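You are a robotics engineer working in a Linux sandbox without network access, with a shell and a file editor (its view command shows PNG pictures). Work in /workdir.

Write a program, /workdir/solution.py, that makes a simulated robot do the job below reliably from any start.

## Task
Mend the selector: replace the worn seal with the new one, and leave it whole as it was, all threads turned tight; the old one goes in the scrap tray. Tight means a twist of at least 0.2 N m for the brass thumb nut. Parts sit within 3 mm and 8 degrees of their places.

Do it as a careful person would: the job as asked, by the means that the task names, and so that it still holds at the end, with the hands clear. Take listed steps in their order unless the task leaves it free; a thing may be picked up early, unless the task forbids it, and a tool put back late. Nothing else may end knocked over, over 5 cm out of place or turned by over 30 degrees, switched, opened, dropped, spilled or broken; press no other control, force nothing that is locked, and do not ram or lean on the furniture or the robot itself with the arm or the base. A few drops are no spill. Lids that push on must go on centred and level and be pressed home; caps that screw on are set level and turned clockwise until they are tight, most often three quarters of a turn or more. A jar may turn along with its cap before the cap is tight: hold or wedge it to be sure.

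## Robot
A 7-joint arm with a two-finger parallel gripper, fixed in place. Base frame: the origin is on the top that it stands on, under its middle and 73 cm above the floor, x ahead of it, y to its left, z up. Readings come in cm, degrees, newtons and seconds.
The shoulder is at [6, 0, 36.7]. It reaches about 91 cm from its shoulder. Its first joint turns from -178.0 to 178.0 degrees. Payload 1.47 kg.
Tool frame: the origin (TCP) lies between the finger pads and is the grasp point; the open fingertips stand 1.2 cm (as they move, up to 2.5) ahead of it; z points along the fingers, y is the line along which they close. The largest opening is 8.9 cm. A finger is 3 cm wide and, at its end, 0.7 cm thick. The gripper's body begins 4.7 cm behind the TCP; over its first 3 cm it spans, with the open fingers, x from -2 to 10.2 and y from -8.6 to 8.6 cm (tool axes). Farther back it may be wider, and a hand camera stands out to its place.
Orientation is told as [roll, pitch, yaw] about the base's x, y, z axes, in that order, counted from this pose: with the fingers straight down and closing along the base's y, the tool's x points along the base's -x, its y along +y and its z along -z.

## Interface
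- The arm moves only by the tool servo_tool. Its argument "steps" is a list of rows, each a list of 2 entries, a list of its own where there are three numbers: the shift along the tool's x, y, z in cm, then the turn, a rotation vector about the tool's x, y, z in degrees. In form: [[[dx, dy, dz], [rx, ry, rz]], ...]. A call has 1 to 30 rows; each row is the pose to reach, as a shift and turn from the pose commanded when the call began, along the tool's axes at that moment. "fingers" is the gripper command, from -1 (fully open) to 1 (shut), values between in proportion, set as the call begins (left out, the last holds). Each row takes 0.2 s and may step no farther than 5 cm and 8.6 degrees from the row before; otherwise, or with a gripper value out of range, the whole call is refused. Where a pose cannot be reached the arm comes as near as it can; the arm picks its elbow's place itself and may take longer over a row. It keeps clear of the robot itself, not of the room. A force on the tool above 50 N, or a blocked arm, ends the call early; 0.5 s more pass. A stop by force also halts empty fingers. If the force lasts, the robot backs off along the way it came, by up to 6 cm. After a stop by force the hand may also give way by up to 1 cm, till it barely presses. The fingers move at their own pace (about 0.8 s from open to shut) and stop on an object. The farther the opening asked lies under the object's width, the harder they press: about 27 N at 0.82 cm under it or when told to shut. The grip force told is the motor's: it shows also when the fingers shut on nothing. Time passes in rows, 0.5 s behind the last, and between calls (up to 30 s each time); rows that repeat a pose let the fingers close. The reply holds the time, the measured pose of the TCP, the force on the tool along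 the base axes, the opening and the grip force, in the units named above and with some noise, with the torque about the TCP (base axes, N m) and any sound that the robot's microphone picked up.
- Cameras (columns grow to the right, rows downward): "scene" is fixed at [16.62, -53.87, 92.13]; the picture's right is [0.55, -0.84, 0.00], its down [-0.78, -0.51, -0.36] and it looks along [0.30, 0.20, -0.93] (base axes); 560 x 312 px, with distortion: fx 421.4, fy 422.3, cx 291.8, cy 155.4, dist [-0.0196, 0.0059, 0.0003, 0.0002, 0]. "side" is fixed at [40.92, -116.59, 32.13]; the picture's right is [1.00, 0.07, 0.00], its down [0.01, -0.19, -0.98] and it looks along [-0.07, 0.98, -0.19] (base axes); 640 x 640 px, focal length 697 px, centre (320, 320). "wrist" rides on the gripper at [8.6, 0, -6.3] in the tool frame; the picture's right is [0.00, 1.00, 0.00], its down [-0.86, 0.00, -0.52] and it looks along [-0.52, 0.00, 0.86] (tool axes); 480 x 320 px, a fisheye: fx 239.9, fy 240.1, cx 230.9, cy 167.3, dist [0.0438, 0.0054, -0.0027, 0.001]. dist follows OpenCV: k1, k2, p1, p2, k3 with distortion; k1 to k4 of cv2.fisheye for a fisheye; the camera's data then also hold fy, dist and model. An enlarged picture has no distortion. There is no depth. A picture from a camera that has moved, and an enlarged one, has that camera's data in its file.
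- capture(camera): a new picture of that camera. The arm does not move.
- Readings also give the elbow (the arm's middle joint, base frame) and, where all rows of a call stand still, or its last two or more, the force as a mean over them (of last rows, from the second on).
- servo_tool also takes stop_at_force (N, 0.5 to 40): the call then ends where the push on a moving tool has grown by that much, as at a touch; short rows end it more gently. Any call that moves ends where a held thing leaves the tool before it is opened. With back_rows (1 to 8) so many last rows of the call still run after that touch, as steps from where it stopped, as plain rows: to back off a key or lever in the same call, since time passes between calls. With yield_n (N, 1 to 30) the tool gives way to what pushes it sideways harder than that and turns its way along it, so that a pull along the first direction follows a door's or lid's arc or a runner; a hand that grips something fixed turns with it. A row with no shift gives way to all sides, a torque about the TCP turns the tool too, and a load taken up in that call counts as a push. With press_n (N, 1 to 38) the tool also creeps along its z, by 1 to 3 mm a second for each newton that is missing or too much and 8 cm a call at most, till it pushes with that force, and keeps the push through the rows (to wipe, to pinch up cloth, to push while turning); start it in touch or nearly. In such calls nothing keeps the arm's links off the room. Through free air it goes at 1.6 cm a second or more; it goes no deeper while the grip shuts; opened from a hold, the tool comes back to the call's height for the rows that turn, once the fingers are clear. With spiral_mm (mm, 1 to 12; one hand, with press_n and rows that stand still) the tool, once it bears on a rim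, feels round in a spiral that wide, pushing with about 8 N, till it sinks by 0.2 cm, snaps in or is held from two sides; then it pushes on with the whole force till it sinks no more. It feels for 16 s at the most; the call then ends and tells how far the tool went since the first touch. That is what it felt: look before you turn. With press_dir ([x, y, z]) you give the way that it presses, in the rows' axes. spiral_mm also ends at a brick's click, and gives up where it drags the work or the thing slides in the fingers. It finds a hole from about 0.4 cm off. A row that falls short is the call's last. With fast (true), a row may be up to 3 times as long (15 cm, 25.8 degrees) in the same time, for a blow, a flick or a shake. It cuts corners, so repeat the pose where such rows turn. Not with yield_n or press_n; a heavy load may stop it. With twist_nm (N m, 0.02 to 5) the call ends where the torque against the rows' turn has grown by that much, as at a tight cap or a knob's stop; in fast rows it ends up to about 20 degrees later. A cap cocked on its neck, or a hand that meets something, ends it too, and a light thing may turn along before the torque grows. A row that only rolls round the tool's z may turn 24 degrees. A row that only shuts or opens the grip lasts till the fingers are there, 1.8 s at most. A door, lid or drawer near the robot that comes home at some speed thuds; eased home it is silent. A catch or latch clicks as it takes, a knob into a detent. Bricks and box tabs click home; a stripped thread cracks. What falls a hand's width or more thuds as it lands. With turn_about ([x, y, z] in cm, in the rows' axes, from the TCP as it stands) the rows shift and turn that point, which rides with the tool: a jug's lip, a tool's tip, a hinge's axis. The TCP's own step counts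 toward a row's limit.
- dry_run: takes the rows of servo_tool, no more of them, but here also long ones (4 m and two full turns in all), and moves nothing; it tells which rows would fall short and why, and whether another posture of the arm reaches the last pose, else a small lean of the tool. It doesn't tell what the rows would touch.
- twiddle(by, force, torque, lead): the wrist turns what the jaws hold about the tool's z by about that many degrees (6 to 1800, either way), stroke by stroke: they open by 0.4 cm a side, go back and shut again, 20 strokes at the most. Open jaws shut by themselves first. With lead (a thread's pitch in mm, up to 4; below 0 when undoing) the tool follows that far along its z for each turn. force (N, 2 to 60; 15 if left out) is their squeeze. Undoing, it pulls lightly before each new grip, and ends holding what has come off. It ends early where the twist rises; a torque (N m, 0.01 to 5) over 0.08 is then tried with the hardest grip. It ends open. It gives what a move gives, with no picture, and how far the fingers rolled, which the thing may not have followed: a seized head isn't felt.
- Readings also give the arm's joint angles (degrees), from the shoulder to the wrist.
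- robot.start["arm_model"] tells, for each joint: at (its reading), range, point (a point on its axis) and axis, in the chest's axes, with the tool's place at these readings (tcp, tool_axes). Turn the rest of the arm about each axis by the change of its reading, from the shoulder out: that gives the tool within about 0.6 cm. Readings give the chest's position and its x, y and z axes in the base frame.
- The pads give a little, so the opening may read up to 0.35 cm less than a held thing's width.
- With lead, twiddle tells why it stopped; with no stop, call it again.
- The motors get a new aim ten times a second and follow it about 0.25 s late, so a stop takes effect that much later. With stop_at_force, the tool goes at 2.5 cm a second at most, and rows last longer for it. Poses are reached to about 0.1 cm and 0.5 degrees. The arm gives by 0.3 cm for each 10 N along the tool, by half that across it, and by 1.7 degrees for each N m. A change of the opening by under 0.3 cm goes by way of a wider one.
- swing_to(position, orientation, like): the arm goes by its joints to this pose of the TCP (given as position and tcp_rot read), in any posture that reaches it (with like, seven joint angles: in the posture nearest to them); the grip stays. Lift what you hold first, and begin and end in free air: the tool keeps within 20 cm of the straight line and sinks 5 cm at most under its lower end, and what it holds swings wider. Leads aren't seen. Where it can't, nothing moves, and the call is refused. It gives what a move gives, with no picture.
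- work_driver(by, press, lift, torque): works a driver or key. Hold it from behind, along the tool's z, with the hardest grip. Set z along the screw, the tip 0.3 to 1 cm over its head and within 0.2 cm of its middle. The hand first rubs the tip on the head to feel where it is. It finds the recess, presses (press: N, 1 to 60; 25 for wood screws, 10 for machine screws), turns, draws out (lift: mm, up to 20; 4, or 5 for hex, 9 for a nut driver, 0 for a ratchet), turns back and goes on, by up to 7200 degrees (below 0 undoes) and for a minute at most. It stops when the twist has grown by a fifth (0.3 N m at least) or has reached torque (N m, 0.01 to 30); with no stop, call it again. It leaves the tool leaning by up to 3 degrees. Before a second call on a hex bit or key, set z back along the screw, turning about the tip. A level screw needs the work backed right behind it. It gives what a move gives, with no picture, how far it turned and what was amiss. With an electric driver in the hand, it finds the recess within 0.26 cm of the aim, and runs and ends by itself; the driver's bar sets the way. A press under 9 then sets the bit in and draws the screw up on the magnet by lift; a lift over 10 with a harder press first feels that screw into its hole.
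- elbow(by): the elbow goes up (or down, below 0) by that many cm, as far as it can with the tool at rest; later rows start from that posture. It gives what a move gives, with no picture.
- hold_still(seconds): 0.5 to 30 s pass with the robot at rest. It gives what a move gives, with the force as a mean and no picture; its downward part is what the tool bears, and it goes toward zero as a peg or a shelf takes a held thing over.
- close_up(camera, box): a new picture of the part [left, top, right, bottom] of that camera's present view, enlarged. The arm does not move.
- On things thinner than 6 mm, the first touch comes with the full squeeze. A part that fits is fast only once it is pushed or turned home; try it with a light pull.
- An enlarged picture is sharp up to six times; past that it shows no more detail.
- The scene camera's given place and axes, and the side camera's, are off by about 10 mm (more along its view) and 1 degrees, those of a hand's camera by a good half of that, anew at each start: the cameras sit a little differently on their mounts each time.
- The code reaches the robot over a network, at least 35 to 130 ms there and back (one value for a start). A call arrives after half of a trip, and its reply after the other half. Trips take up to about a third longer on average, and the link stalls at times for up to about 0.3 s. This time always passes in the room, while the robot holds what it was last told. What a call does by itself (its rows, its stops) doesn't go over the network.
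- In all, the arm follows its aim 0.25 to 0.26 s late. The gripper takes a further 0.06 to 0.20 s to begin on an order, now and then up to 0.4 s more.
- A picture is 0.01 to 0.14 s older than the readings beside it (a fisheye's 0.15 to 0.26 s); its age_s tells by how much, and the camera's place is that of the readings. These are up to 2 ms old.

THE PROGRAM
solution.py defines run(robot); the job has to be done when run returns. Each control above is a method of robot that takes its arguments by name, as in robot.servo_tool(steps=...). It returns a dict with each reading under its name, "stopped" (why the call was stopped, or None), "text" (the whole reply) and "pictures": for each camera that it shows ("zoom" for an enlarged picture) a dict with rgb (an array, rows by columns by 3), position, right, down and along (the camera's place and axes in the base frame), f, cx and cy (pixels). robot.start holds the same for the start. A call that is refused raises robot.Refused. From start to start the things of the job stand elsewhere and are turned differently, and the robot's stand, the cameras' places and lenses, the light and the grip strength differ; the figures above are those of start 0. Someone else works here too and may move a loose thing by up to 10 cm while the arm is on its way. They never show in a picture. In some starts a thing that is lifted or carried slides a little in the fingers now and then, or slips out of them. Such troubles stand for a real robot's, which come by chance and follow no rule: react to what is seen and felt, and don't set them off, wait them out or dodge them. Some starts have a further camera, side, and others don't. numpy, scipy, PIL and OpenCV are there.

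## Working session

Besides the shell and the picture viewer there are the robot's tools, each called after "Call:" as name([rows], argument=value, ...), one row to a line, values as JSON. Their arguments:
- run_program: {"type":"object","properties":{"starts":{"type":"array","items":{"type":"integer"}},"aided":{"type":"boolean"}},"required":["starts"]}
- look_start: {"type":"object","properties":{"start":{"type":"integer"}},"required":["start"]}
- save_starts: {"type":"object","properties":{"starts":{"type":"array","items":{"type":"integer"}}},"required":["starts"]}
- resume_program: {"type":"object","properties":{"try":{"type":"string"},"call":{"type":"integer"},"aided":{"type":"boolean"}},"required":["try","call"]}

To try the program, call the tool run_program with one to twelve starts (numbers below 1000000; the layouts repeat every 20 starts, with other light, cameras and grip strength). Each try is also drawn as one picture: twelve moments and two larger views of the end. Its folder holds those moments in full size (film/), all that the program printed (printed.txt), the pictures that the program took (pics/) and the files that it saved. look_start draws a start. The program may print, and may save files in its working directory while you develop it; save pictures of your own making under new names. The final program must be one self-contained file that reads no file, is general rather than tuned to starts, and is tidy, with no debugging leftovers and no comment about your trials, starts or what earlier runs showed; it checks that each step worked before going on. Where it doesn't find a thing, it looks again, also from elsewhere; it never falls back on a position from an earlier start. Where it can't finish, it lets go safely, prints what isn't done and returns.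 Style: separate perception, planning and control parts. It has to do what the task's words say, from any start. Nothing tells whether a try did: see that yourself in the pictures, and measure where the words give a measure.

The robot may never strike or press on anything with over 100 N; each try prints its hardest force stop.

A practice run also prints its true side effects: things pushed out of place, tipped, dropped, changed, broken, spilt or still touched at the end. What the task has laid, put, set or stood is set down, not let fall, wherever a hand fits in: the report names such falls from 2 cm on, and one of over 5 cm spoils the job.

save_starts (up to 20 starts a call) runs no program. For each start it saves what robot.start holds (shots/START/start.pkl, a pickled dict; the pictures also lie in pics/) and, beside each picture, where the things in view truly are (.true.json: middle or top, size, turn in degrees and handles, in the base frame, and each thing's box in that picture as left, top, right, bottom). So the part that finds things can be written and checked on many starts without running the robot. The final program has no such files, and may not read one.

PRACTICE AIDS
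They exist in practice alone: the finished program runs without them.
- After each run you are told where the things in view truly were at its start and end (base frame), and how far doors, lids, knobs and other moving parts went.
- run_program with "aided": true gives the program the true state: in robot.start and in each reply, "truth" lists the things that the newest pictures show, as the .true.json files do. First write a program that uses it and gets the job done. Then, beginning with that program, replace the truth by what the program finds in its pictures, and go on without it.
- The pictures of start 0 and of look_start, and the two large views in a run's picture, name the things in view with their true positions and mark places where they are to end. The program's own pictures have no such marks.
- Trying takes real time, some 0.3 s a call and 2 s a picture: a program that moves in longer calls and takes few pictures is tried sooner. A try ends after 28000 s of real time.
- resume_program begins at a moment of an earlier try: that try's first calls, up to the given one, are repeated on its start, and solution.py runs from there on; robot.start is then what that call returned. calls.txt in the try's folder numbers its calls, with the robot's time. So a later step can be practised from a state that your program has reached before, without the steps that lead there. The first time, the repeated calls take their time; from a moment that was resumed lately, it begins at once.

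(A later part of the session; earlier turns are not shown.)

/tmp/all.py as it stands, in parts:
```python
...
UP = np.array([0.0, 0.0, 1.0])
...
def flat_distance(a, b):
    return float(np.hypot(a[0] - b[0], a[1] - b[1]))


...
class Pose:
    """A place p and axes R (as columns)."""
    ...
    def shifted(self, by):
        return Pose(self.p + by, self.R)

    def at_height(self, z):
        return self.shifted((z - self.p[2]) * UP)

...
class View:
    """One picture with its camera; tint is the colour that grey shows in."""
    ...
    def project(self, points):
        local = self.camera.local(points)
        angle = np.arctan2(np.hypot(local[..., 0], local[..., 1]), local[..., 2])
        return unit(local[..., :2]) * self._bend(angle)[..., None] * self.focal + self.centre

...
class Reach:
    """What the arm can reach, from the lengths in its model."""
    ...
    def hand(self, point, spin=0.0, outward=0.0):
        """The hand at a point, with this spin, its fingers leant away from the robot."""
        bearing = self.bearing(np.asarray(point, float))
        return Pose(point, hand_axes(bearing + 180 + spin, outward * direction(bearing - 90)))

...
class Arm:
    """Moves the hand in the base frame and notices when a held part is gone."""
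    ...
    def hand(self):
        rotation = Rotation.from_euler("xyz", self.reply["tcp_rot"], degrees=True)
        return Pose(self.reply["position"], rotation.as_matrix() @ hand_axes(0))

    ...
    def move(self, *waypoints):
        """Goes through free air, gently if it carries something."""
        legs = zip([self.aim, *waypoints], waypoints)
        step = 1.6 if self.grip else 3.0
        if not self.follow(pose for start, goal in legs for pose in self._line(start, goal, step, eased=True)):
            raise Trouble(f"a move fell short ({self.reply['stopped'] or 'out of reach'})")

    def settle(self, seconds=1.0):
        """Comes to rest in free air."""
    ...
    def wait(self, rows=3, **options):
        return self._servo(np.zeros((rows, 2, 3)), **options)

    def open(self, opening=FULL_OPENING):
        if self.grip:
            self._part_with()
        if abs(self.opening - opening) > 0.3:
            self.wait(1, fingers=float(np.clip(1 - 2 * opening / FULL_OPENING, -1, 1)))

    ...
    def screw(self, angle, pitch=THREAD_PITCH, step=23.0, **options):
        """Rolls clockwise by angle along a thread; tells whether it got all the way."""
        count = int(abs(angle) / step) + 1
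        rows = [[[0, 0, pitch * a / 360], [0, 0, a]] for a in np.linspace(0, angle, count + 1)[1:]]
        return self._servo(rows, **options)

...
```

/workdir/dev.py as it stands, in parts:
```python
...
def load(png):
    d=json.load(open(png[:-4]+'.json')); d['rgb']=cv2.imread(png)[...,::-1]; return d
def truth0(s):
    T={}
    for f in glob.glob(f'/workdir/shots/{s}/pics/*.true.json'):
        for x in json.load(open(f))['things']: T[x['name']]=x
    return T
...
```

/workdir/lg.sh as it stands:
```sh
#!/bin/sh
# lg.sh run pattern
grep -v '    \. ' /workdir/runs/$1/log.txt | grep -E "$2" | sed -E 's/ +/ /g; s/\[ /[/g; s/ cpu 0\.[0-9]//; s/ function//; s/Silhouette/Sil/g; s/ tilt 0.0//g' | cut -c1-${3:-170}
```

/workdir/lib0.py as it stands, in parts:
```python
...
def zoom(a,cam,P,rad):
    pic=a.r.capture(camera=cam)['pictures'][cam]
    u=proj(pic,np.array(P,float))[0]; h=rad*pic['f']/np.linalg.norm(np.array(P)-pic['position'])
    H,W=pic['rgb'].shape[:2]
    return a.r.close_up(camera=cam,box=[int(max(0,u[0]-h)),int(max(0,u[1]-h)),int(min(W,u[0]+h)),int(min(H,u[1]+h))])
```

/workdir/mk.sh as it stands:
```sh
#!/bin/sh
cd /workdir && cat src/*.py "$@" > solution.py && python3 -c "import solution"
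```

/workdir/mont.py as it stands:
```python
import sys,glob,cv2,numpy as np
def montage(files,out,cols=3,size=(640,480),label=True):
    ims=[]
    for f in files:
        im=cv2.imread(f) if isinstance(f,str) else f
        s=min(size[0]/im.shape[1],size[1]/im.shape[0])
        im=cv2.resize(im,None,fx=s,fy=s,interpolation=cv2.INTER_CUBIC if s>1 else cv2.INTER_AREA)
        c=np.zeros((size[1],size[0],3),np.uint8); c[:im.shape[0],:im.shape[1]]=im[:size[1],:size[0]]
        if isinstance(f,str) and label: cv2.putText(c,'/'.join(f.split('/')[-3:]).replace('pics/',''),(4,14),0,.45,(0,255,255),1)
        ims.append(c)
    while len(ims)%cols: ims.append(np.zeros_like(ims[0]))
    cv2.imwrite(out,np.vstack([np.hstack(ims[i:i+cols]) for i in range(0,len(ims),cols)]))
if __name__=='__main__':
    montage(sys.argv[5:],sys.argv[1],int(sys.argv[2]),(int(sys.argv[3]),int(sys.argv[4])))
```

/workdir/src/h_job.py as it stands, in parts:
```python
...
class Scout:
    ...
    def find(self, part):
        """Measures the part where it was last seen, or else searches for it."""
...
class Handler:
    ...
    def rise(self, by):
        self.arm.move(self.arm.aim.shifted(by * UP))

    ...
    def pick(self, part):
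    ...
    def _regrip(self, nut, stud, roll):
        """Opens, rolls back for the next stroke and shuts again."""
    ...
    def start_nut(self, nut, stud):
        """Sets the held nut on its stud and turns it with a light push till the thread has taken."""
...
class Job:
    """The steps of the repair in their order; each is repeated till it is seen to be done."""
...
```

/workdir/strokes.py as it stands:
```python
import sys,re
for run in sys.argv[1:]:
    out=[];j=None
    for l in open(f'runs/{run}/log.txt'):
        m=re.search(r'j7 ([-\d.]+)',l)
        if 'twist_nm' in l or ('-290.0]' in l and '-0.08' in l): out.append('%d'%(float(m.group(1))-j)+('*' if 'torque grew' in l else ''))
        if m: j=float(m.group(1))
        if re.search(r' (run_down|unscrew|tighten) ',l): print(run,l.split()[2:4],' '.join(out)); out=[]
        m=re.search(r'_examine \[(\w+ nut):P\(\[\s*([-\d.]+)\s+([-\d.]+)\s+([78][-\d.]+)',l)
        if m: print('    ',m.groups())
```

```bash
cd /workdir && ls runs/019_start4/pics | head -8 | tr '\n' ' '; ./lg.sh 019_start2 '_examine' 90; cat > dbg_t.py <<'E'


def run(robot):
    v=View(robot.capture(camera='side')['pictures']['side'])
    c=v.project(np.array([41.37,-32.17,6.5]))
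    print(c)
    robot.close_up(camera='side',box=[int(c[0]-53),int(c[1]-53),int(c[0]+53),int(c[1]+53)])['pictures']['zoom']['rgb']
E
./mk.sh dbg_t.py; python3 -c "
from dev import *
for k,v in truth0(2).items(): print(v)"
```

```text
000_scene.json 000_scene.png 000_side.json 000_side.png 000_wrist.json 000_wrist.png 001_scene.json 001_scene.png  36 49.5 _examine [new seal:P([-12.245 10.194 0.035] yaw 88.7) [39.928 -16.344 0.6 ] -75] 
 58 86.0 _examine [near nut:P([-5.804 -0.021 7.351] yaw 47.2) [37.276 -28.068 8.075] 0.024
139 217.4 _examine [near nut:P([-5.812 0.002 7.916] yaw 39.6) [37.256 -28.011 8.726] 30.00
172 274.1 _examine [near nut:P([-6.046 -10.005 0.036] yaw 47.4) [30.03 -34.995 0.857] 10.4
178 282.0 _examine [far nut:P([5.808 0.01 7.329] yaw 44.7) [45.47 -36.279 8.075] 14.650] -
267 429.8 _examine [far nut:P([6.03 -10.025 0.058] yaw 42.9) [38.518 -43.508 0.835] 8.126]
273 438.0 _examine [stator head:P([0. -0.045 6.498] yaw 0.4) [41.373 -32.174 8. ] 14.749] 
295 473.4 _examine [stator head:P([-18.002 -4.008 -0.005] yaw -33.4) [25.918 -22.194 3.41 
301 481.4 _examine [worn seal:P([0.005 -0.035 5.317] yaw 46.6) [41.373 -32.174 5.9 ] -29.0
328 522.8 _examine [worn seal:P([15.009 7.91 0.373] yaw 43.3) [57.579 -37.26 1.065] 30.000
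334 532.3 _examine [new seal:P([-12.222 10.197 0.039] yaw 88.5) [39.939 -16.305 0.635] 29.
362 573.4 _examine [new seal:P([0.028 -0.011 5.31 ] yaw 180.0) [41.369 -32.208 5.959] -45.
368 582.0 _examine [stator head:P([-18.004 -4.027 0.019] yaw -33.4) [25.82 -22.263 1.495] 
393 621.1 _examine [stator head:P([-0.019 0.03 6.549] yaw -0.1) [41.351 -32.125 8.036] 27.
399 629.4 _examine [near nut:P([-6.03 -9.983 0.072] yaw 42.9) [30.019 -34.962 0.811] 29.40
470 756.8 _examine [near nut:P([-5.796 0.003 7.259] yaw 42.5) [37.254 -28.069 8.632] -45.0
476 764.6 _examine [far nut:P([6.046 -10.033 0.106] yaw 43.6) [38.536 -43.524 0.833] -43.9
542 883.3 _examine [far nut:P([5.808 -0.001 7.427] yaw 42.3) [45.447 -36.261 8.671] -45.00
571 981.7 _examine [worn seal:P([15.024 7.896 0.38 ] yaw 46.0) [57.574 -37.21 0.973] -0.02
{'name': 'new seal', 'centre': [39.9, -16.3, 0.6], 'size': [3.2, 3.2, 1.2], 'yaw': -136.0, 'tilt': 0, 'foot_top_z': [0.0, 1.2], 'box': [231, 114, 244, 129]}
{'name': 'stator head', 'centre': [41.4, -32.2, 8.0], 'size': [14.4, 4.0, 3.0], 'yaw': -45.0, 'tilt': 0, 'foot_top_z': [6.5, 9.5], 'box': [243, 145, 312, 174]}
{'name': 'brass thumb nut', 'centre': [45.5, -36.3, 8.1], 'size': [2.5, 2.5, 1.6], 'yaw': -45.0, 'tilt': 0, 'foot_top_z': [7.3, 8.9], 'box': [298, 155, 311, 168]}
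{'name': 'worn seal', 'centre': [41.4, -32.2, 5.9], 'size': [3.2, 3.2, 1.2], 'yaw': -45.0, 'tilt': 0, 'foot_top_z': [5.3, 6.5]}
{'name': 'scrap tray', 'centre': [57.5, -37.2, 1.4], 'size': [11.0, 9.0, 2.8], 'yaw': -48.0, 'tilt': 0, 'foot_top_z': [0.0, 2.8], 'box': [323, 124, 376, 172]}
```

```bash
cd /workdir && grep -m1 -n "fingers': 1.0" runs/019_start2/log.txt | cut -c1-150; python3 - <<'E'
import pickle
s=pickle.load(open('shots/2/start.pkl','rb'))
open('dbg_base.py','w').write('''

_M=%r
def setup(robot):
    global arm,reach,show,go,ramp,turn_by
    reach=Reach({**robot.start,'arm_model':_M}); arm=Arm(robot,reach)
    studs=[np.array([37.27,-28.08,10.15]),np.array([45.47,-36.28,10.15])]
    def yaw(i):
        U=arm.reply.get('truth',[]); U=U['things'] if isinstance(U,dict) else U
        return [(x['centre'][2],int(x['yaw'])) for x in U if 'nut' in x['name'] and abs(x['centre'][0]-studs[i][0])<1][:1]
    def go(i,spin):
        arm.open(3.8); arm.move(arm.aim.shifted(4*UP)); h=reach.hand(studs[i],spin); arm.move(h.shifted(4*UP)); arm.settle(); arm.move(h); arm.wait(1,fingers=1.0)
    def turn_by(i,a):
        go(i,a/2); arm.screw(a); print('turn',i,a,yaw(i))
    def ramp(i,Ts):
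        out=[]
        for T in Ts:
            go(i,130); arm.screw(260,step=7,**({'twist_nm':T} if T else {})); out.append('%%s%%s:%%s'%%(T,'*' if arm.reply['stopped'] else '',yaw(i)))
            out+=[l for l in arm.reply['text'].split('\\n') if 'sound' in l or 'heard' in l]
        print('ramp',i,*out)
''' % (s['arm_model'],))
open('dbg_t.py','w').write('''
def run(robot):
    setup(robot)
    Ts=(0.1,0.1,0.15,0.2,0.25,0,0)
    turn_by(0,-270); turn_by(0,-90); turn_by(1,-90)
    ramp(1,Ts)
    ramp(0,Ts)
    turn_by(1,-270); turn_by(1,-270)
    ramp(0,Ts)
    ramp(1,Ts)
''')
E
./mk.sh dbg_base.py dbg_t.py
```

```text
52: 64   98.9    . servo 1 [0.0, 0.0, 0.0, 0.0, 0.0, 0.0] {'fingers': 1.0} p [37.29, -28.07, 10.21] F [-0.6, 0.1, -0.2] M [-0.08, -0.03, -0.01] gap 2.
```

Call:
resume_program(try="019_start2", call=63, aided=true)

```text
start 2: the program crashed; ended at 144 s after 28 calls; force stops 0; side effects: valve nut1 is still touched; picture: runs/025_start2/film.png
truly, at the start (base frame, cm): new seal middle [39.9, -16.3, 0.6], turned -136.0 degrees; stator head middle [41.4, -32.2, 8.0], turned -45.0 degrees; brass thumb nut middle [37.3, -28.1, 8.1], turned -45.0 degrees; brass thumb nut middle [45.5, -36.3, 8.1], turned -45.0 degrees; worn seal middle [41.4, -32.2, 5.9], turned -45.0 degrees; scrap tray top [57.5, -37.2, 0.4], turned -48.0 degrees; scrap tray middle [57.5, -37.2, 1.4], turned -48.0 degrees
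truly, at the end (base frame, cm): new seal middle [39.9, -16.3, 0.6], turned -136.0 degrees; stator head middle [41.3, -32.2, 8.0], turned -45.0 degrees; brass thumb nut middle [37.3, -28.1, 8.2], turned -45.0 degrees; brass thumb nut middle [45.5, -36.3, 8.1], turned 45.0 degrees; worn seal middle [41.4, -32.2, 5.9], turned -45.0 degrees; scrap tray top [57.5, -37.2, 0.4], turned -48.0 degrees; scrap tray middle [57.5, -37.2, 1.4], turned -48.0 degrees; leaflet middle [65.7, -17.1, 13.3], turned -47.0 degrees
turn 0 -270 [(8.1, -135)]
turn 0 -90 [(8.2, -45)]
turn 1 -90 [(8.1, 45)]
Traceback (most recent call last):
  File "solution.py", line 1694, in run
    ramp(1,Ts)
    ~~~~^^^^^^
  File "solution.py", line 1686, in ramp
    go(i,130); arm.screw(260,step=7,**({'twist_nm':T} if T else {})); out.append('%s%s:%s'%(T,'*' if arm.reply['stopped'] else '',yaw(i)))
               ~~~~~~~~~^^^^^^^^^^^^^^^^^^^^^^^^^^^^^^^^^^^^^^^^^^^^
  File "solution.py", line 1080, in screw
    return self._servo(rows, **options)
           ~~~~~~~~~~~^^^^^^^^^^^^^^^^^
  File "solution.py", line 1007, in _servo
    self.reply = self.robot.servo_tool(steps=np.asarray(rows, float).tolist(), **options)
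                 ~~~~~~~~~~~~~~~~~~~~~^^^^^^^^^^^^^^^^^^^^^^^^^^^^^^^^^^^^^^^^^^^^^^^^^^^
Refused: the rows must be a list of 1 to 30 entries
```

```bash
cd /workdir && sed -i 's/260,step=7/260,step=9/' dbg_base.py && ./mk.sh dbg_base.py dbg_t.py
```

```text
(no output)
```

Call:
resume_program(try="019_start2", call=63, aided=true)

```text
start 2: the program ran to its end; ended at 529 s after 240 calls; force stops 0; side effects: valve nut1 is still touched; picture: runs/026_start2/film.png
truly, at the start (base frame, cm): new seal middle [39.9, -16.3, 0.6], turned -136.0 degrees; stator head middle [41.4, -32.2, 8.0], turned -45.0 degrees; brass thumb nut middle [37.3, -28.1, 8.1], turned -45.0 degrees; brass thumb nut middle [45.5, -36.3, 8.1], turned -45.0 degrees; worn seal middle [41.4, -32.2, 5.9], turned -45.0 degrees; scrap tray top [57.5, -37.2, 0.4], turned -48.0 degrees; scrap tray middle [57.5, -37.2, 1.4], turned -48.0 degrees
truly, at the end (base frame, cm): new seal middle [39.9, -16.3, 0.6], turned -136.0 degrees; stator head middle [41.4, -32.2, 8.0], turned -46.0 degrees; brass thumb nut middle [37.3, -28.1, 8.1], turned 7.0 degrees; brass thumb nut middle [45.5, -36.3, 8.0], turned -168.0 degrees; worn seal middle [41.3, -32.1, 5.9], turned -45.0 degrees; scrap tray top [57.5, -37.2, 0.4], turned -48.0 degrees; scrap tray middle [57.5, -37.2, 1.4], turned -48.0 degrees; leaflet middle [65.7, -17.1, 13.3], turned -47.0 degrees
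turn 0 -270 [(8.1, -135)]
turn 0 -90 [(8.2, -45)]
turn 1 -90 [(8.1, 45)]
ramp 1 0.1*:[(8.0, -151)] 0.1*:[(8.0, -152)] 0.15*:[(8.0, -155)] 0.2*:[(8.0, -164)] 0.25*:[(8.0, -166)] 0:[(8.0, -176)] 0:[(8.0, -178)]
ramp 0 0.1*:[(8.1, 112)] 0.1*:[(8.1, 108)] 0.15*:[(8.1, 90)] 0.2*:[(8.1, 77)] 0.25*:[(8.1, 58)] 0:[(8.1, 26)] 0:[(8.1, 24)]
turn 1 -270 [(8.0, -173)]
turn 1 -270 [(8.0, -166)]
ramp 0 0.1*:[(8.1, 28)] 0.1*:[(8.1, 32)] 0.15*:[(8.1, 32)] 0.2*:[(8.1, 29)] 0.25*:[(8.1, 25)] 0:[(8.1, 13)] 0:[(8.1, 7)]
ramp 1 0.1*:[(8.0, -166)] 0.1*:[(8.0, -166)] 0.15*:[(8.0, -166)] 0.2*:[(8.0, -166)] 0.25*:[(8.0, -166)] 0:[(8.0, -167)] 0:[(8.0, -168)]
```

```bash
cd /workdir && cat > dbg_t.py <<'E'


def run(robot):
    v=View(robot.capture(camera='side')['pictures']['side'])
    c=v.project(np.array([41.37,-32.17,6.5]))
    print(c)
    robot.close_up(camera='side',box=[int(c[0]-60),int(c[1]-60),int(c[0]+60),int(c[1]+60)])['pictures']['zoom']['rgb']
    setup(robot)
    arm.open()
    for i,sp in ((0,-90),(1,-90)):
      for h,b in ((9,0),(5,-6),(3.5,-9)):
        p=[np.array([37.27,-28.08,6.5]),np.array([45.47,-36.28,6.5])][i]
        arm.move(arm.aim.at_height(17)); g=reach.hand(p+h*UP,sp)@Pose([-b,0,0]); arm.move(g.at_height(17),g); arm.settle()
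        w=View(robot.capture(camera='wrist')['pictures']['wrist']); c=w.project(p); c=np.clip(c,45,w.size-45)
        robot.close_up(camera='wrist',box=[int(c[0]-45),int(c[1]-45),int(c[0]+45),int(c[1]+45)])['pictures']['zoom']['rgb']
E
./mk.sh dbg_base.py dbg_t.py
```

```text
(no output)
```

Call:
resume_program(try="019_start2", call=362)

```text
start 2: the program ran to its end; ended at 605 s after 32 calls; force stops 1, the hardest at 68 N; side effects: none; picture: runs/027_start2/film.png
truly, at the start (base frame, cm): new seal middle [39.9, -16.3, 0.6], turned -136.0 degrees; stator head middle [41.4, -32.2, 8.0], turned -45.0 degrees; brass thumb nut middle [37.3, -28.1, 8.1], turned -45.0 degrees; brass thumb nut middle [45.5, -36.3, 8.1], turned -45.0 degrees; worn seal middle [41.4, -32.2, 5.9], turned -45.0 degrees; scrap tray top [57.5, -37.2, 0.4], turned -48.0 degrees; scrap tray middle [57.5, -37.2, 1.4], turned -48.0 degrees
truly, at the end (base frame, cm): new seal middle [39.9, -16.3, 0.6], turned -136.0 degrees; stator head middle [41.4, -32.2, 8.0], turned -45.0 degrees; brass thumb nut middle [30.0, -35.0, 0.8], turned -102.0 degrees; brass thumb nut middle [45.5, -36.3, 8.1], turned -7.0 degrees; worn seal middle [41.4, -32.2, 5.9], turned -45.0 degrees; scrap tray top [57.5, -37.2, 0.4], turned -48.0 degrees; scrap tray middle [57.5, -37.2, 1.4], turned -48.0 degrees; leaflet middle [67.2, -15.8, 13.3], turned -51.0 degrees
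[274.6855561  455.36398241]
```

```bash
cd /workdir && python3 -c "
from dev import *
montage(sorted(glob.glob('runs/027_start2/pics/*zoom.png')),'/tmp/m.png',4,(390,390))"
```

```text
(no output)
```

View /tmp/m.png

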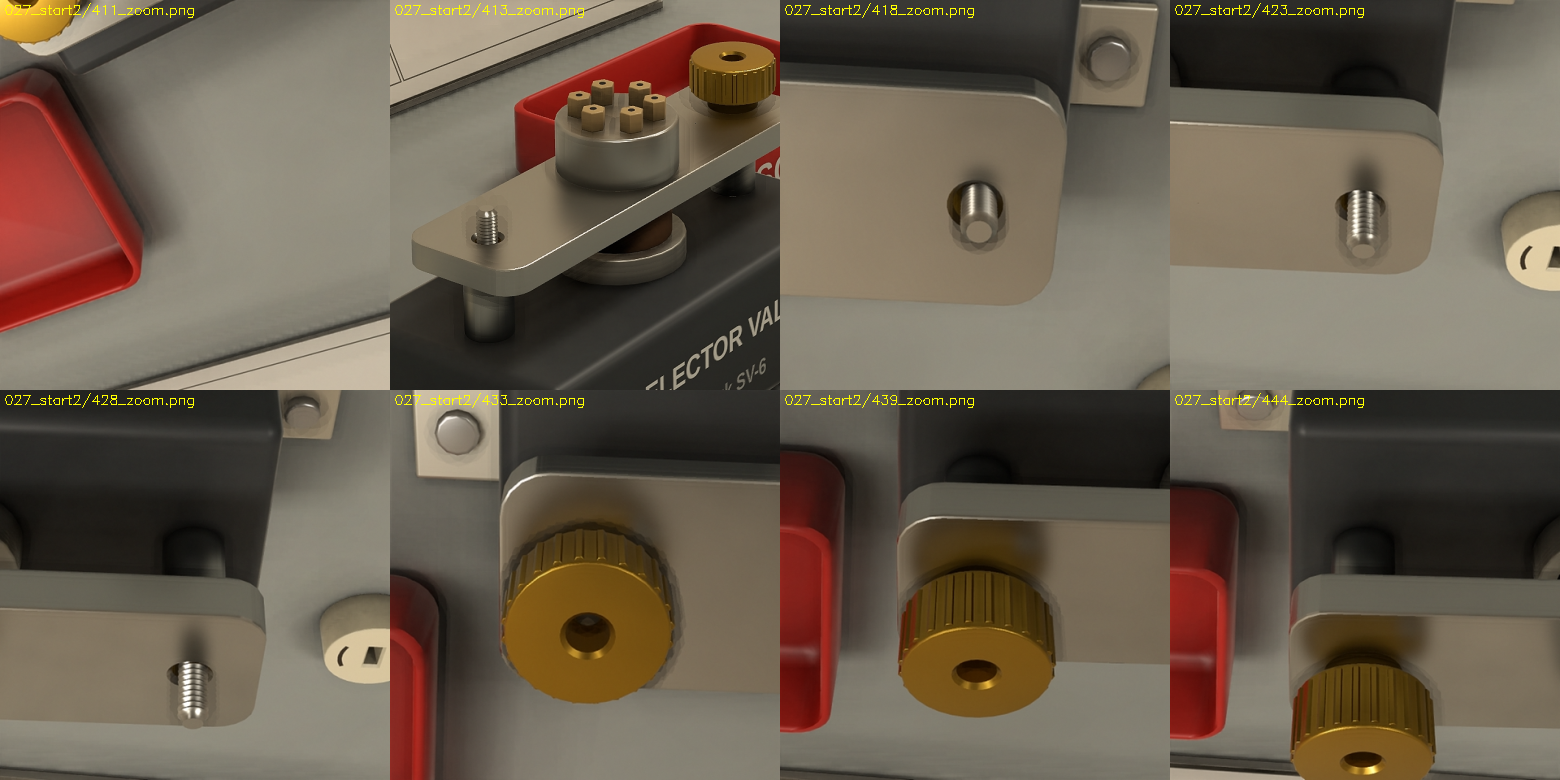

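```bash
cd /workdir && cat > dbg_t.py <<'E'

_steps=Job.steps
def _exp(job):
    import re
    robot=job.arm.robot; arm=job.arm; h=job.handler
    def side():
        v=View(robot.capture(camera='side')['pictures']['side']); c=v.project(job.world.studs[0]+7*UP)
        robot.close_up(camera='side',box=[int(c[0]-40),int(c[1]-40),int(c[0]+40),int(c[1]+40)])['pictures']['zoom']['rgb']
    def yaw():
        U=arm.reply.get('truth',[]); U=U['things'] if isinstance(U,dict) else U
        return [(x['centre'][2],*x['foot_top_z'],int(x['yaw'])) for x in U if 'nut' in x['name'] and flat_distance(x['centre'],stud)<1][:1]
    side()
    nut,stud=job.nuts[0],job.world.studs[0]
    job.scout.find(nut); h.pick(nut); h.start_nut(nut,stud); print('start',yaw())
    for _ in range(14):
        h._regrip(nut,stud,-290); ok=arm.screw(290,twist_nm=0.1,step=10); print(ok,yaw())
        if not ok: break
    for T in (0.1,0.15,0.2,0.25,0,0):
        h._regrip(nut,stud,-140 if T==0.1 else -20); ok=arm.screw(50,step=4,**({'twist_nm':T} if T else {})); print(T,ok,yaw())
    arm.open(3.8); h.rise(4); side()
Job.steps=lambda s:_steps(s)[:4]+[('x',lambda:_exp(s))]
E
./mk.sh dbg_log.py dbg_t.py
```

```text
(no output)
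```

Call:
run_program(starts=[2], aided=true)

```text
start 2: the program ran to its end; ended at 644 s after 384 calls; force stops 0; side effects: none; picture: runs/028_start2/film.png
truly, at the start (base frame, cm): new seal middle [39.9, -16.3, 0.6], turned -136.0 degrees; stator head middle [41.4, -32.2, 8.0], turned -45.0 degrees; brass thumb nut middle [37.3, -28.1, 8.1], turned -45.0 degrees; brass thumb nut middle [45.5, -36.3, 8.1], turned -45.0 degrees; worn seal middle [41.4, -32.2, 5.9], turned -45.0 degrees; scrap tray top [57.5, -37.2, 0.4], turned -48.0 degrees; scrap tray middle [57.5, -37.2, 1.4], turned -48.0 degrees
truly, at the end (base frame, cm): new seal middle [39.9, -16.3, 0.6], turned -136.0 degrees; stator head middle [25.8, -22.4, 1.5], turned -77.0 degrees; brass thumb nut middle [37.3, -28.1, 8.1], turned 125.0 degrees; brass thumb nut middle [38.6, -43.5, 0.8], turned -33.0 degrees; worn seal middle [41.4, -32.2, 5.9], turned -45.0 degrees; scrap tray top [57.5, -37.2, 0.4], turned -48.0 degrees; scrap tray middle [57.5, -37.2, 1.4], turned -48.0 degrees; leaflet middle [65.7, -17.1, 13.3], turned -47.0 degrees
start [(8.6, 7.8, 9.4, -164)]
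True [(8.5, 7.7, 9.3, -94)]
True [(8.4, 7.6, 9.2, -23)]
True [(8.3, 7.5, 9.1, 47)]
True [(8.3, 7.5, 9.1, 118)]
True [(8.2, 7.4, 9.0, -173)]
True [(8.1, 7.3, 8.9, -104)]
False [(8.1, 7.3, 8.9, 136)]
0.1 False [(8.1, 7.3, 8.9, 136)]
0.15 False [(8.1, 7.3, 8.9, 137)]
0.2 False [(8.1, 7.3, 8.9, 133)]
0.25 False [(8.1, 7.3, 8.9, 131)]
0 True [(8.1, 7.3, 8.9, 125)]
0 True [(8.1, 7.3, 8.9, 125)]
```

```bash
cd /workdir && python3 -c "
from dev import *
F=[f for f in sorted(glob.glob('runs/028_start2/pics/*zoom.png')) if load(f)['position'][1]<-80]
print(F); montage(F,'/tmp/m.png',2,(560,560))"
```

```text
[]Traceback (most recent call last):
  File "<string>", line 4, in <module>
    print(F); montage(F,'/tmp/m.png',2,(560,560))
              ~~~~~~~^^^^^^^^^^^^^^^^^^^^^^^^^^^^
  File "/workdir/mont.py", line 12, in montage
    cv2.imwrite(out,np.vstack([np.hstack(ims[i:i+cols]) for i in range(0,len(ims),cols)]))
                    ~~~~~~~~~^^^^^^^^^^^^^^^^^^^^^^^^^^^^^^^^^^^^^^^^^^^^^^^^^^^^^^^^^^^^
    return _nx.concatenate(arrs, 0, dtype=dtype, casting=casting)
           ~~~~~~~~~~~~~~~^^^^^^^^^^^^^^^^^^^^^^^^^^^^^^^^^^^^^^^
ValueError: need at least one array to concatenate
```

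View /tmp/m.png

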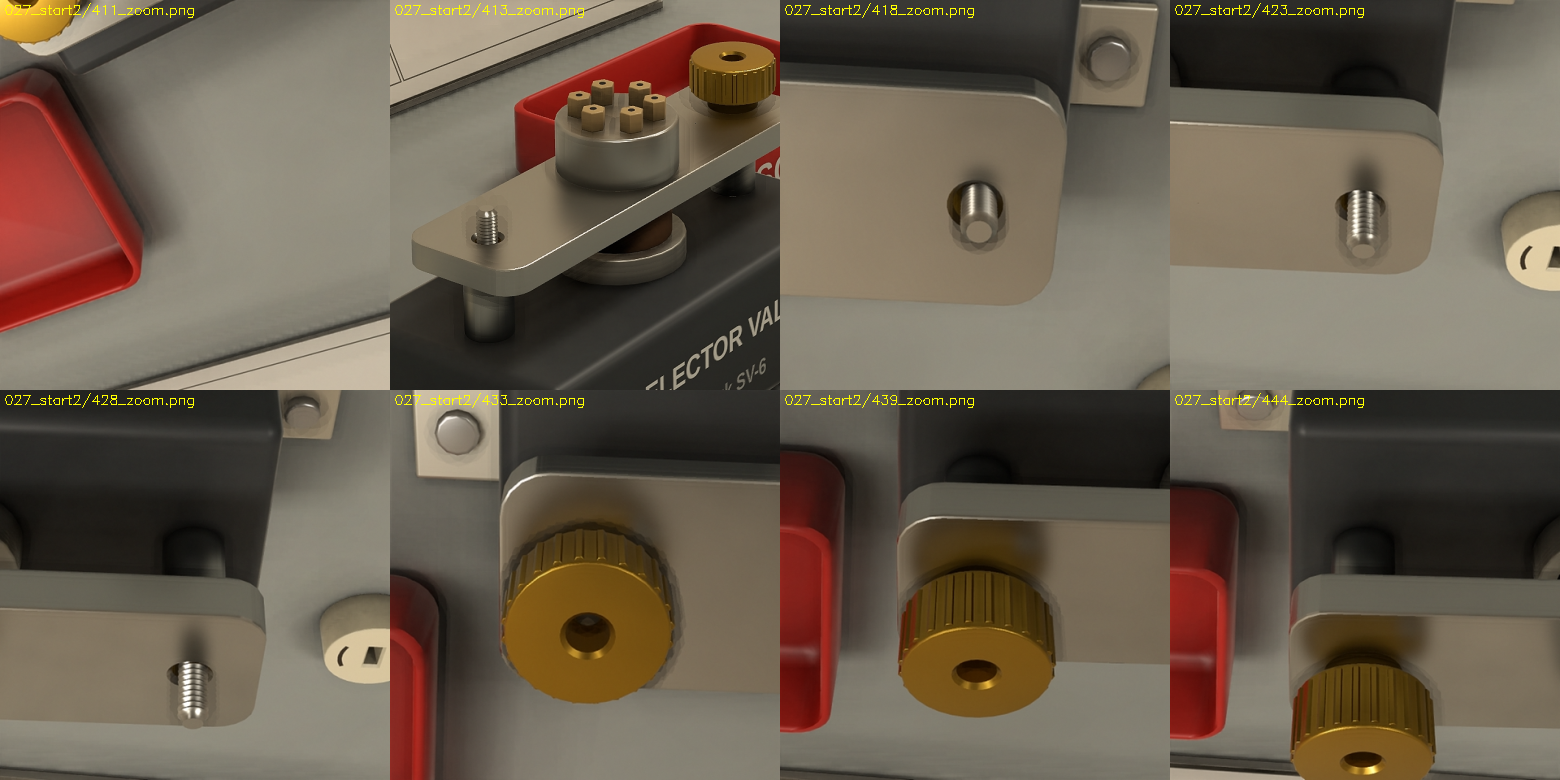

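```bash
cd /workdir && python3 strokes.py 028_start2 | tail -1; grep twist_nm runs/028_start2/log.txt | sed -E 's/, /,/g; s/ +/ /g' | cut -c1-200; grep twist_nm runs/019_start2/log.txt | sed -E 's/, /,/g; s/ +/ /g' | cut -c70-200; ls runs/028_start2/pics | tail -4
```

```text
028_start2 ['unscrew', '[far'] -253 -253 -254 -254 -254 -255 -254 -255
302 492.9 . servo 30 [0.0,0.0,0.08,0.0,0.0,290.0] {'twist_nm': 0.1} p [37.24,-28.06,10.44] F [0.5,0.6,0.3] M [-0.01,-0.02,0.03] gap 2.5 27.9 j7 139.0 
308 507.4 . servo 30 [0.0,0.0,0.08,0.0,0.0,290.0] {'twist_nm': 0.1} p [37.28,-28.06,10.38] F [3.5,-1.6,0.1] M [0.01,0.03,0.01] gap 2.51 27.7 j7 140.0 
314 521.4 . servo 30 [0.0,0.0,0.08,0.0,0.0,290.0] {'twist_nm': 0.1} p [37.2,-28.09,10.33] F [0.0,0.0,-0.6] M [0.01,-0.03,0.05] gap 2.5 27.7 j7 139.1 
320 535.5 . servo 30 [0.0,0.0,0.08,0.0,0.0,290.0] {'twist_nm': 0.1} p [37.25,-28.08,10.26] F [0.7,0.8,0.0] M [0.04,0.01,0.04] gap 2.49 27.8 j7 139.3 
326 549.9 . servo 30 [0.0,0.0,0.08,0.0,0.0,290.0] {'twist_nm': 0.1} p [37.25,-28.06,10.17] F [-0.3,0.3,-0.2] M [-0.02,0.02,0.0] gap 2.54 28.0 j7 139.0 
332 564.0 . servo 30 [0.0,0.0,0.08,0.0,0.0,290.0] {'twist_nm': 0.1} p [37.23,-28.08,10.07] F [-0.3,0.9,0.9] M [-0.11,-0.03,-0.02] gap 2.52 27.8 j7 138.9 
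338 574.5 . servo 30 [0.0,0.0,0.08,0.0,0.0,290.0] {'twist_nm': 0.1} p [37.31,-28.1,9.95] F [1.8,1.3,0.2] M [-0.03,-0.02,-0.17] gap 2.45 27.7 j7 -20.6 stopped in row 14: the torque grew by the amount a
344 581.6 . servo 13 [0.0,0.0,0.01,0.0,0.0,50.0] {'twist_nm': 0.1} p [37.28,-28.12,10.05] F [0.5,0.3,-0.3] M [0.05,0.0,-0.19] gap 2.52 28.3 j7 -143.0 stopped in row 2: the torque grew by the amount as
352 598.2 . servo 13 [0.0,0.0,0.01,0.0,0.0,50.0] {'twist_nm': 0.15} p [37.32,-28.12,10.05] F [0.2,-0.4,-0.5] M [-0.01,0.0,-0.2] gap 2.47 28.2 j7 159.8 stopped in row 2: the torque grew by the amount a
358 604.3 . servo 13 [0.0,0.0,0.01,0.0,0.0,50.0] {'twist_nm': 0.2} p [37.19,-28.07,10.04] F [-0.3,0.3,0.2] M [0.03,0.01,-0.14] gap 2.48 28.2 j7 143.2 stopped in row 2: the torque grew by the amount as
364 610.4 . servo 13 [0.0,0.0,0.01,0.0,0.0,50.0] {'twist_nm': 0.25} p [37.27,-28.09,10.06] F [0.0,1.2,0.4] M [0.0,0.0,-0.14] gap 2.54 28.1 j7 127.3 stopped in row 3: the torque grew by the amount aske
 [37.22,-28.07,10.57] F [-2.3,-1.3,1.2] M [-0.03,-0.03,-0.02] gap 2.51 28.0 j7 144.3 
 [37.3,-28.09,10.47] F [-1.3,-0.5,0.1] M [0.02,-0.01,-0.02] gap 2.51 27.7 j7 143.6 
 [37.25,-28.06,10.36] F [-0.1,-0.2,0.7] M [-0.01,0.04,-0.02] gap 2.49 27.7 j7 143.2 
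 [37.29,-28.07,10.31] F [0.4,0.3,-0.1] M [-0.05,0.01,-0.01] gap 2.5 28.5 j7 142.7 
 [37.25,-28.08,10.26] F [0.9,-0.9,0.3] M [0.0,0.0,-0.02] gap 2.46 28.2 j7 142.6 
 [37.22,-28.08,10.17] F [0.2,-0.5,0.1] M [-0.01,0.02,-0.04] gap 2.54 28.2 j7 142.5 
 [37.3,-28.08,10.09] F [0.3,1.4,0.3] M [0.01,-0.02,-0.16] gap 2.52 27.7 j7 135.5 stopped in row 13: the torque grew by the amount a
 [45.46,-36.26,10.5] F [0.8,-0.9,0.4] M [0.01,-0.06,-0.04] gap 2.51 27.7 j7 129.4 
 [45.51,-36.29,10.48] F [0.8,0.8,0.2] M [0.12,0.03,0.0] gap 2.51 27.9 j7 130.3 
 [45.51,-36.28,10.37] F [1.2,2.6,-0.4] M [0.12,-0.08,0.02] gap 2.54 28.0 j7 129.1 
 [45.46,-36.27,10.38] F [-0.1,0.4,-0.7] M [0.04,-0.03,-0.03] gap 2.53 27.9 j7 129.7 
 [45.47,-36.29,10.27] F [-1.0,1.4,-0.3] M [-0.05,0.07,0.02] gap 2.47 28.1 j7 129.3 
 [45.46,-36.29,10.14] F [0.2,0.2,0.2] M [0.02,-0.05,-0.04] gap 2.48 28.4 j7 103.4 stopped in row 13: the torque grew by the amount 
430_side.json
430_side.png
431_zoom.json
431_zoom.png
```

```bash
cd /workdir && python3 -c "
from dev import *
F=sorted(glob.glob('runs/028_start2/pics/*side.png'))[1:]
F=[f.replace('%03d_side'%int(os.path.basename(f)[:3]),'%03d_zoom'%(int(os.path.basename(f)[:3])+1)) for f in F]
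print(F,json.load(open(F[0][:-4]+'.json'))); montage(F,'/tmp/m.png',2,(512,512))"
```

```text
['runs/028_start2/pics/310_zoom.png', 'runs/028_start2/pics/431_zoom.png'] {'position': [-29.22, -23.67, 39.83], 'right': [-0.1786, -0.9839, 0.0], 'down': [-0.2686, 0.0488, -0.962], 'along': [0.9465, -0.1719, -0.273], 'f': 6604.3, 'cx': 1008.0, 'cy': -904.0, 'age_s': 0.093}
```

View /tmp/m.png

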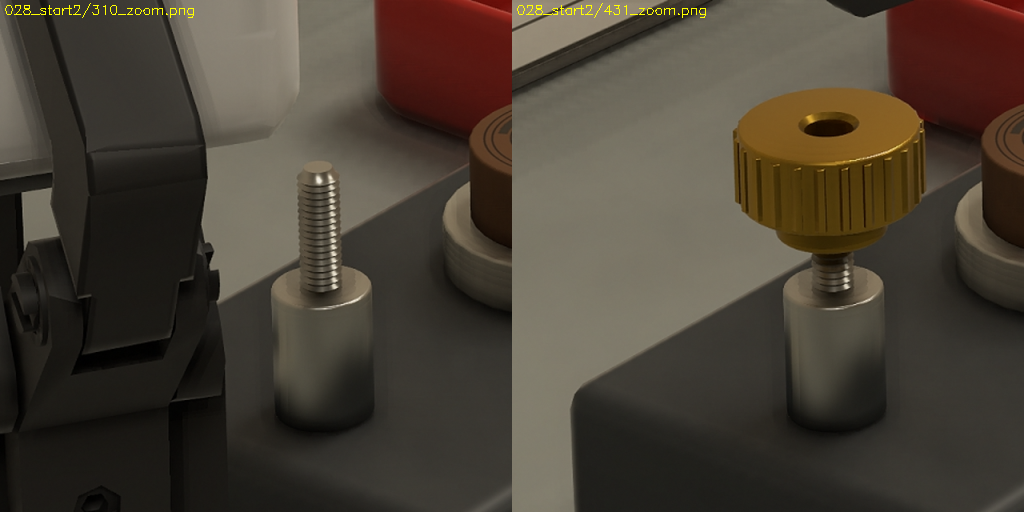

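```bash
cd /workdir && cat > dbg_t.py <<'E'

def run(robot):
    setup(robot)
    v=View(robot.capture(camera='side')['pictures']['side']); c=v.project(np.array([37.27,-28.08,7]))
    def side():
        arm.open(3.8); a=arm.aim; arm.move(a.shifted(6*UP))
        robot.close_up(camera='side',box=[int(c[0]-40),int(c[1]-40),int(c[0]+40),int(c[1]+40)])['pictures']['zoom']['rgb']
    side()
    turn_by(0,-270); side()
    turn_by(1,-270); turn_by(1,-270); side()
    turn_by(0,270); side()
    ramp(0,(0.07,)); side()
    ramp(0,(0.1,0.15,0.2,0.25,0,0)); side()
    turn_by(0,-160)
    go(0,140); j=arm.reply['joint angles'][6]; arm.screw(290,twist_nm=0.1); print(arm.reply['stopped'],arm.reply['joint angles'][6]-j); turn_by(0,1); side()
E
./mk.sh dbg_base.py dbg_t.py
```

```text
(no output)
```

Call:
resume_program(try="019_start2", call=63, aided=true)

```text
start 2: the program ran to its end; ended at 293 s after 117 calls; force stops 0; side effects: none; picture: runs/029_start2/film.png
truly, at the start (base frame, cm): new seal middle [39.9, -16.3, 0.6], turned -136.0 degrees; stator head middle [41.4, -32.2, 8.0], turned -45.0 degrees; brass thumb nut middle [37.3, -28.1, 8.1], turned -45.0 degrees; brass thumb nut middle [45.5, -36.3, 8.1], turned -45.0 degrees; worn seal middle [41.4, -32.2, 5.9], turned -45.0 degrees; scrap tray top [57.5, -37.2, 0.4], turned -48.0 degrees; scrap tray middle [57.5, -37.2, 1.4], turned -48.0 degrees
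truly, at the end (base frame, cm): new seal middle [39.9, -16.3, 0.6], turned -136.0 degrees; stator head middle [41.3, -32.2, 8.0], turned -45.0 degrees; brass thumb nut middle [37.3, -28.1, 8.0], turned -172.0 degrees; brass thumb nut middle [45.5, -36.3, 8.2], turned 134.0 degrees; worn seal middle [41.4, -32.2, 5.9], turned -45.0 degrees; scrap tray top [57.5, -37.2, 0.4], turned -48.0 degrees; scrap tray middle [57.5, -37.2, 1.4], turned -48.0 degrees; leaflet middle [65.7, -17.1, 13.3], turned -47.0 degrees
turn 0 -270 [(8.1, -135)]
turn 1 -270 [(8.1, -135)]
turn 1 -270 [(8.2, 134)]
turn 0 270 [(8.1, -45)]
ramp 0 0.07*:[(8.0, -163)]
ramp 0 0.1*:[(8.0, -165)] 0.15*:[(8.0, -179)] 0.2*:[(8.0, -180)] 0.25*:[(8.0, 176)] 0:[(8.0, 170)] 0:[(8.0, 168)]
turn 0 -160 [(8.1, -44)]
stopped in row 8: the torque grew by the amount asked; the commanded pose is now the measured one 111.3
turn 0 1 [(8.0, -172)]
```

```bash
cd /workdir && cat > t3.py <<'E'
from dev import *
F=[f for f in sorted(glob.glob('runs/029_start2/pics/*zoom.png')) if load(f)['f']>3000]+['runs/028_start2/pics/431_zoom.png']
ims=[]
for f in F:
    d=load(f); im=np.ascontiguousarray(d['rgb'][...,::-1]); print(f,d['cx'],d['cy'],im.shape)
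    ims.append(cv2.warpAffine(im,np.float32([[1,0,1008-d['cx']],[0,1,-904-d['cy']]]),im.shape[1::-1]))
pickle.dump(ims,open('/tmp/ims.pkl','wb')); montage(ims,'/tmp/m.png',4,(384,384))
E
python3 t3.py
```

```text
runs/029_start2/pics/083_zoom.png 1008.0 -904.0 (640, 640, 3)
runs/029_start2/pics/094_zoom.png 1008.0 -904.0 (640, 640, 3)
runs/029_start2/pics/117_zoom.png 1008.0 -904.0 (640, 640, 3)
runs/029_start2/pics/127_zoom.png 1008.0 -904.0 (640, 640, 3)
runs/029_start2/pics/139_zoom.png 1008.0 -904.0 (640, 640, 3)
runs/029_start2/pics/190_zoom.png 1008.0 -904.0 (640, 640, 3)
runs/029_start2/pics/216_zoom.png 1008.0 -904.0 (640, 640, 3)
runs/028_start2/pics/431_zoom.png 1008.0 -904.0 (640, 640, 3)
```

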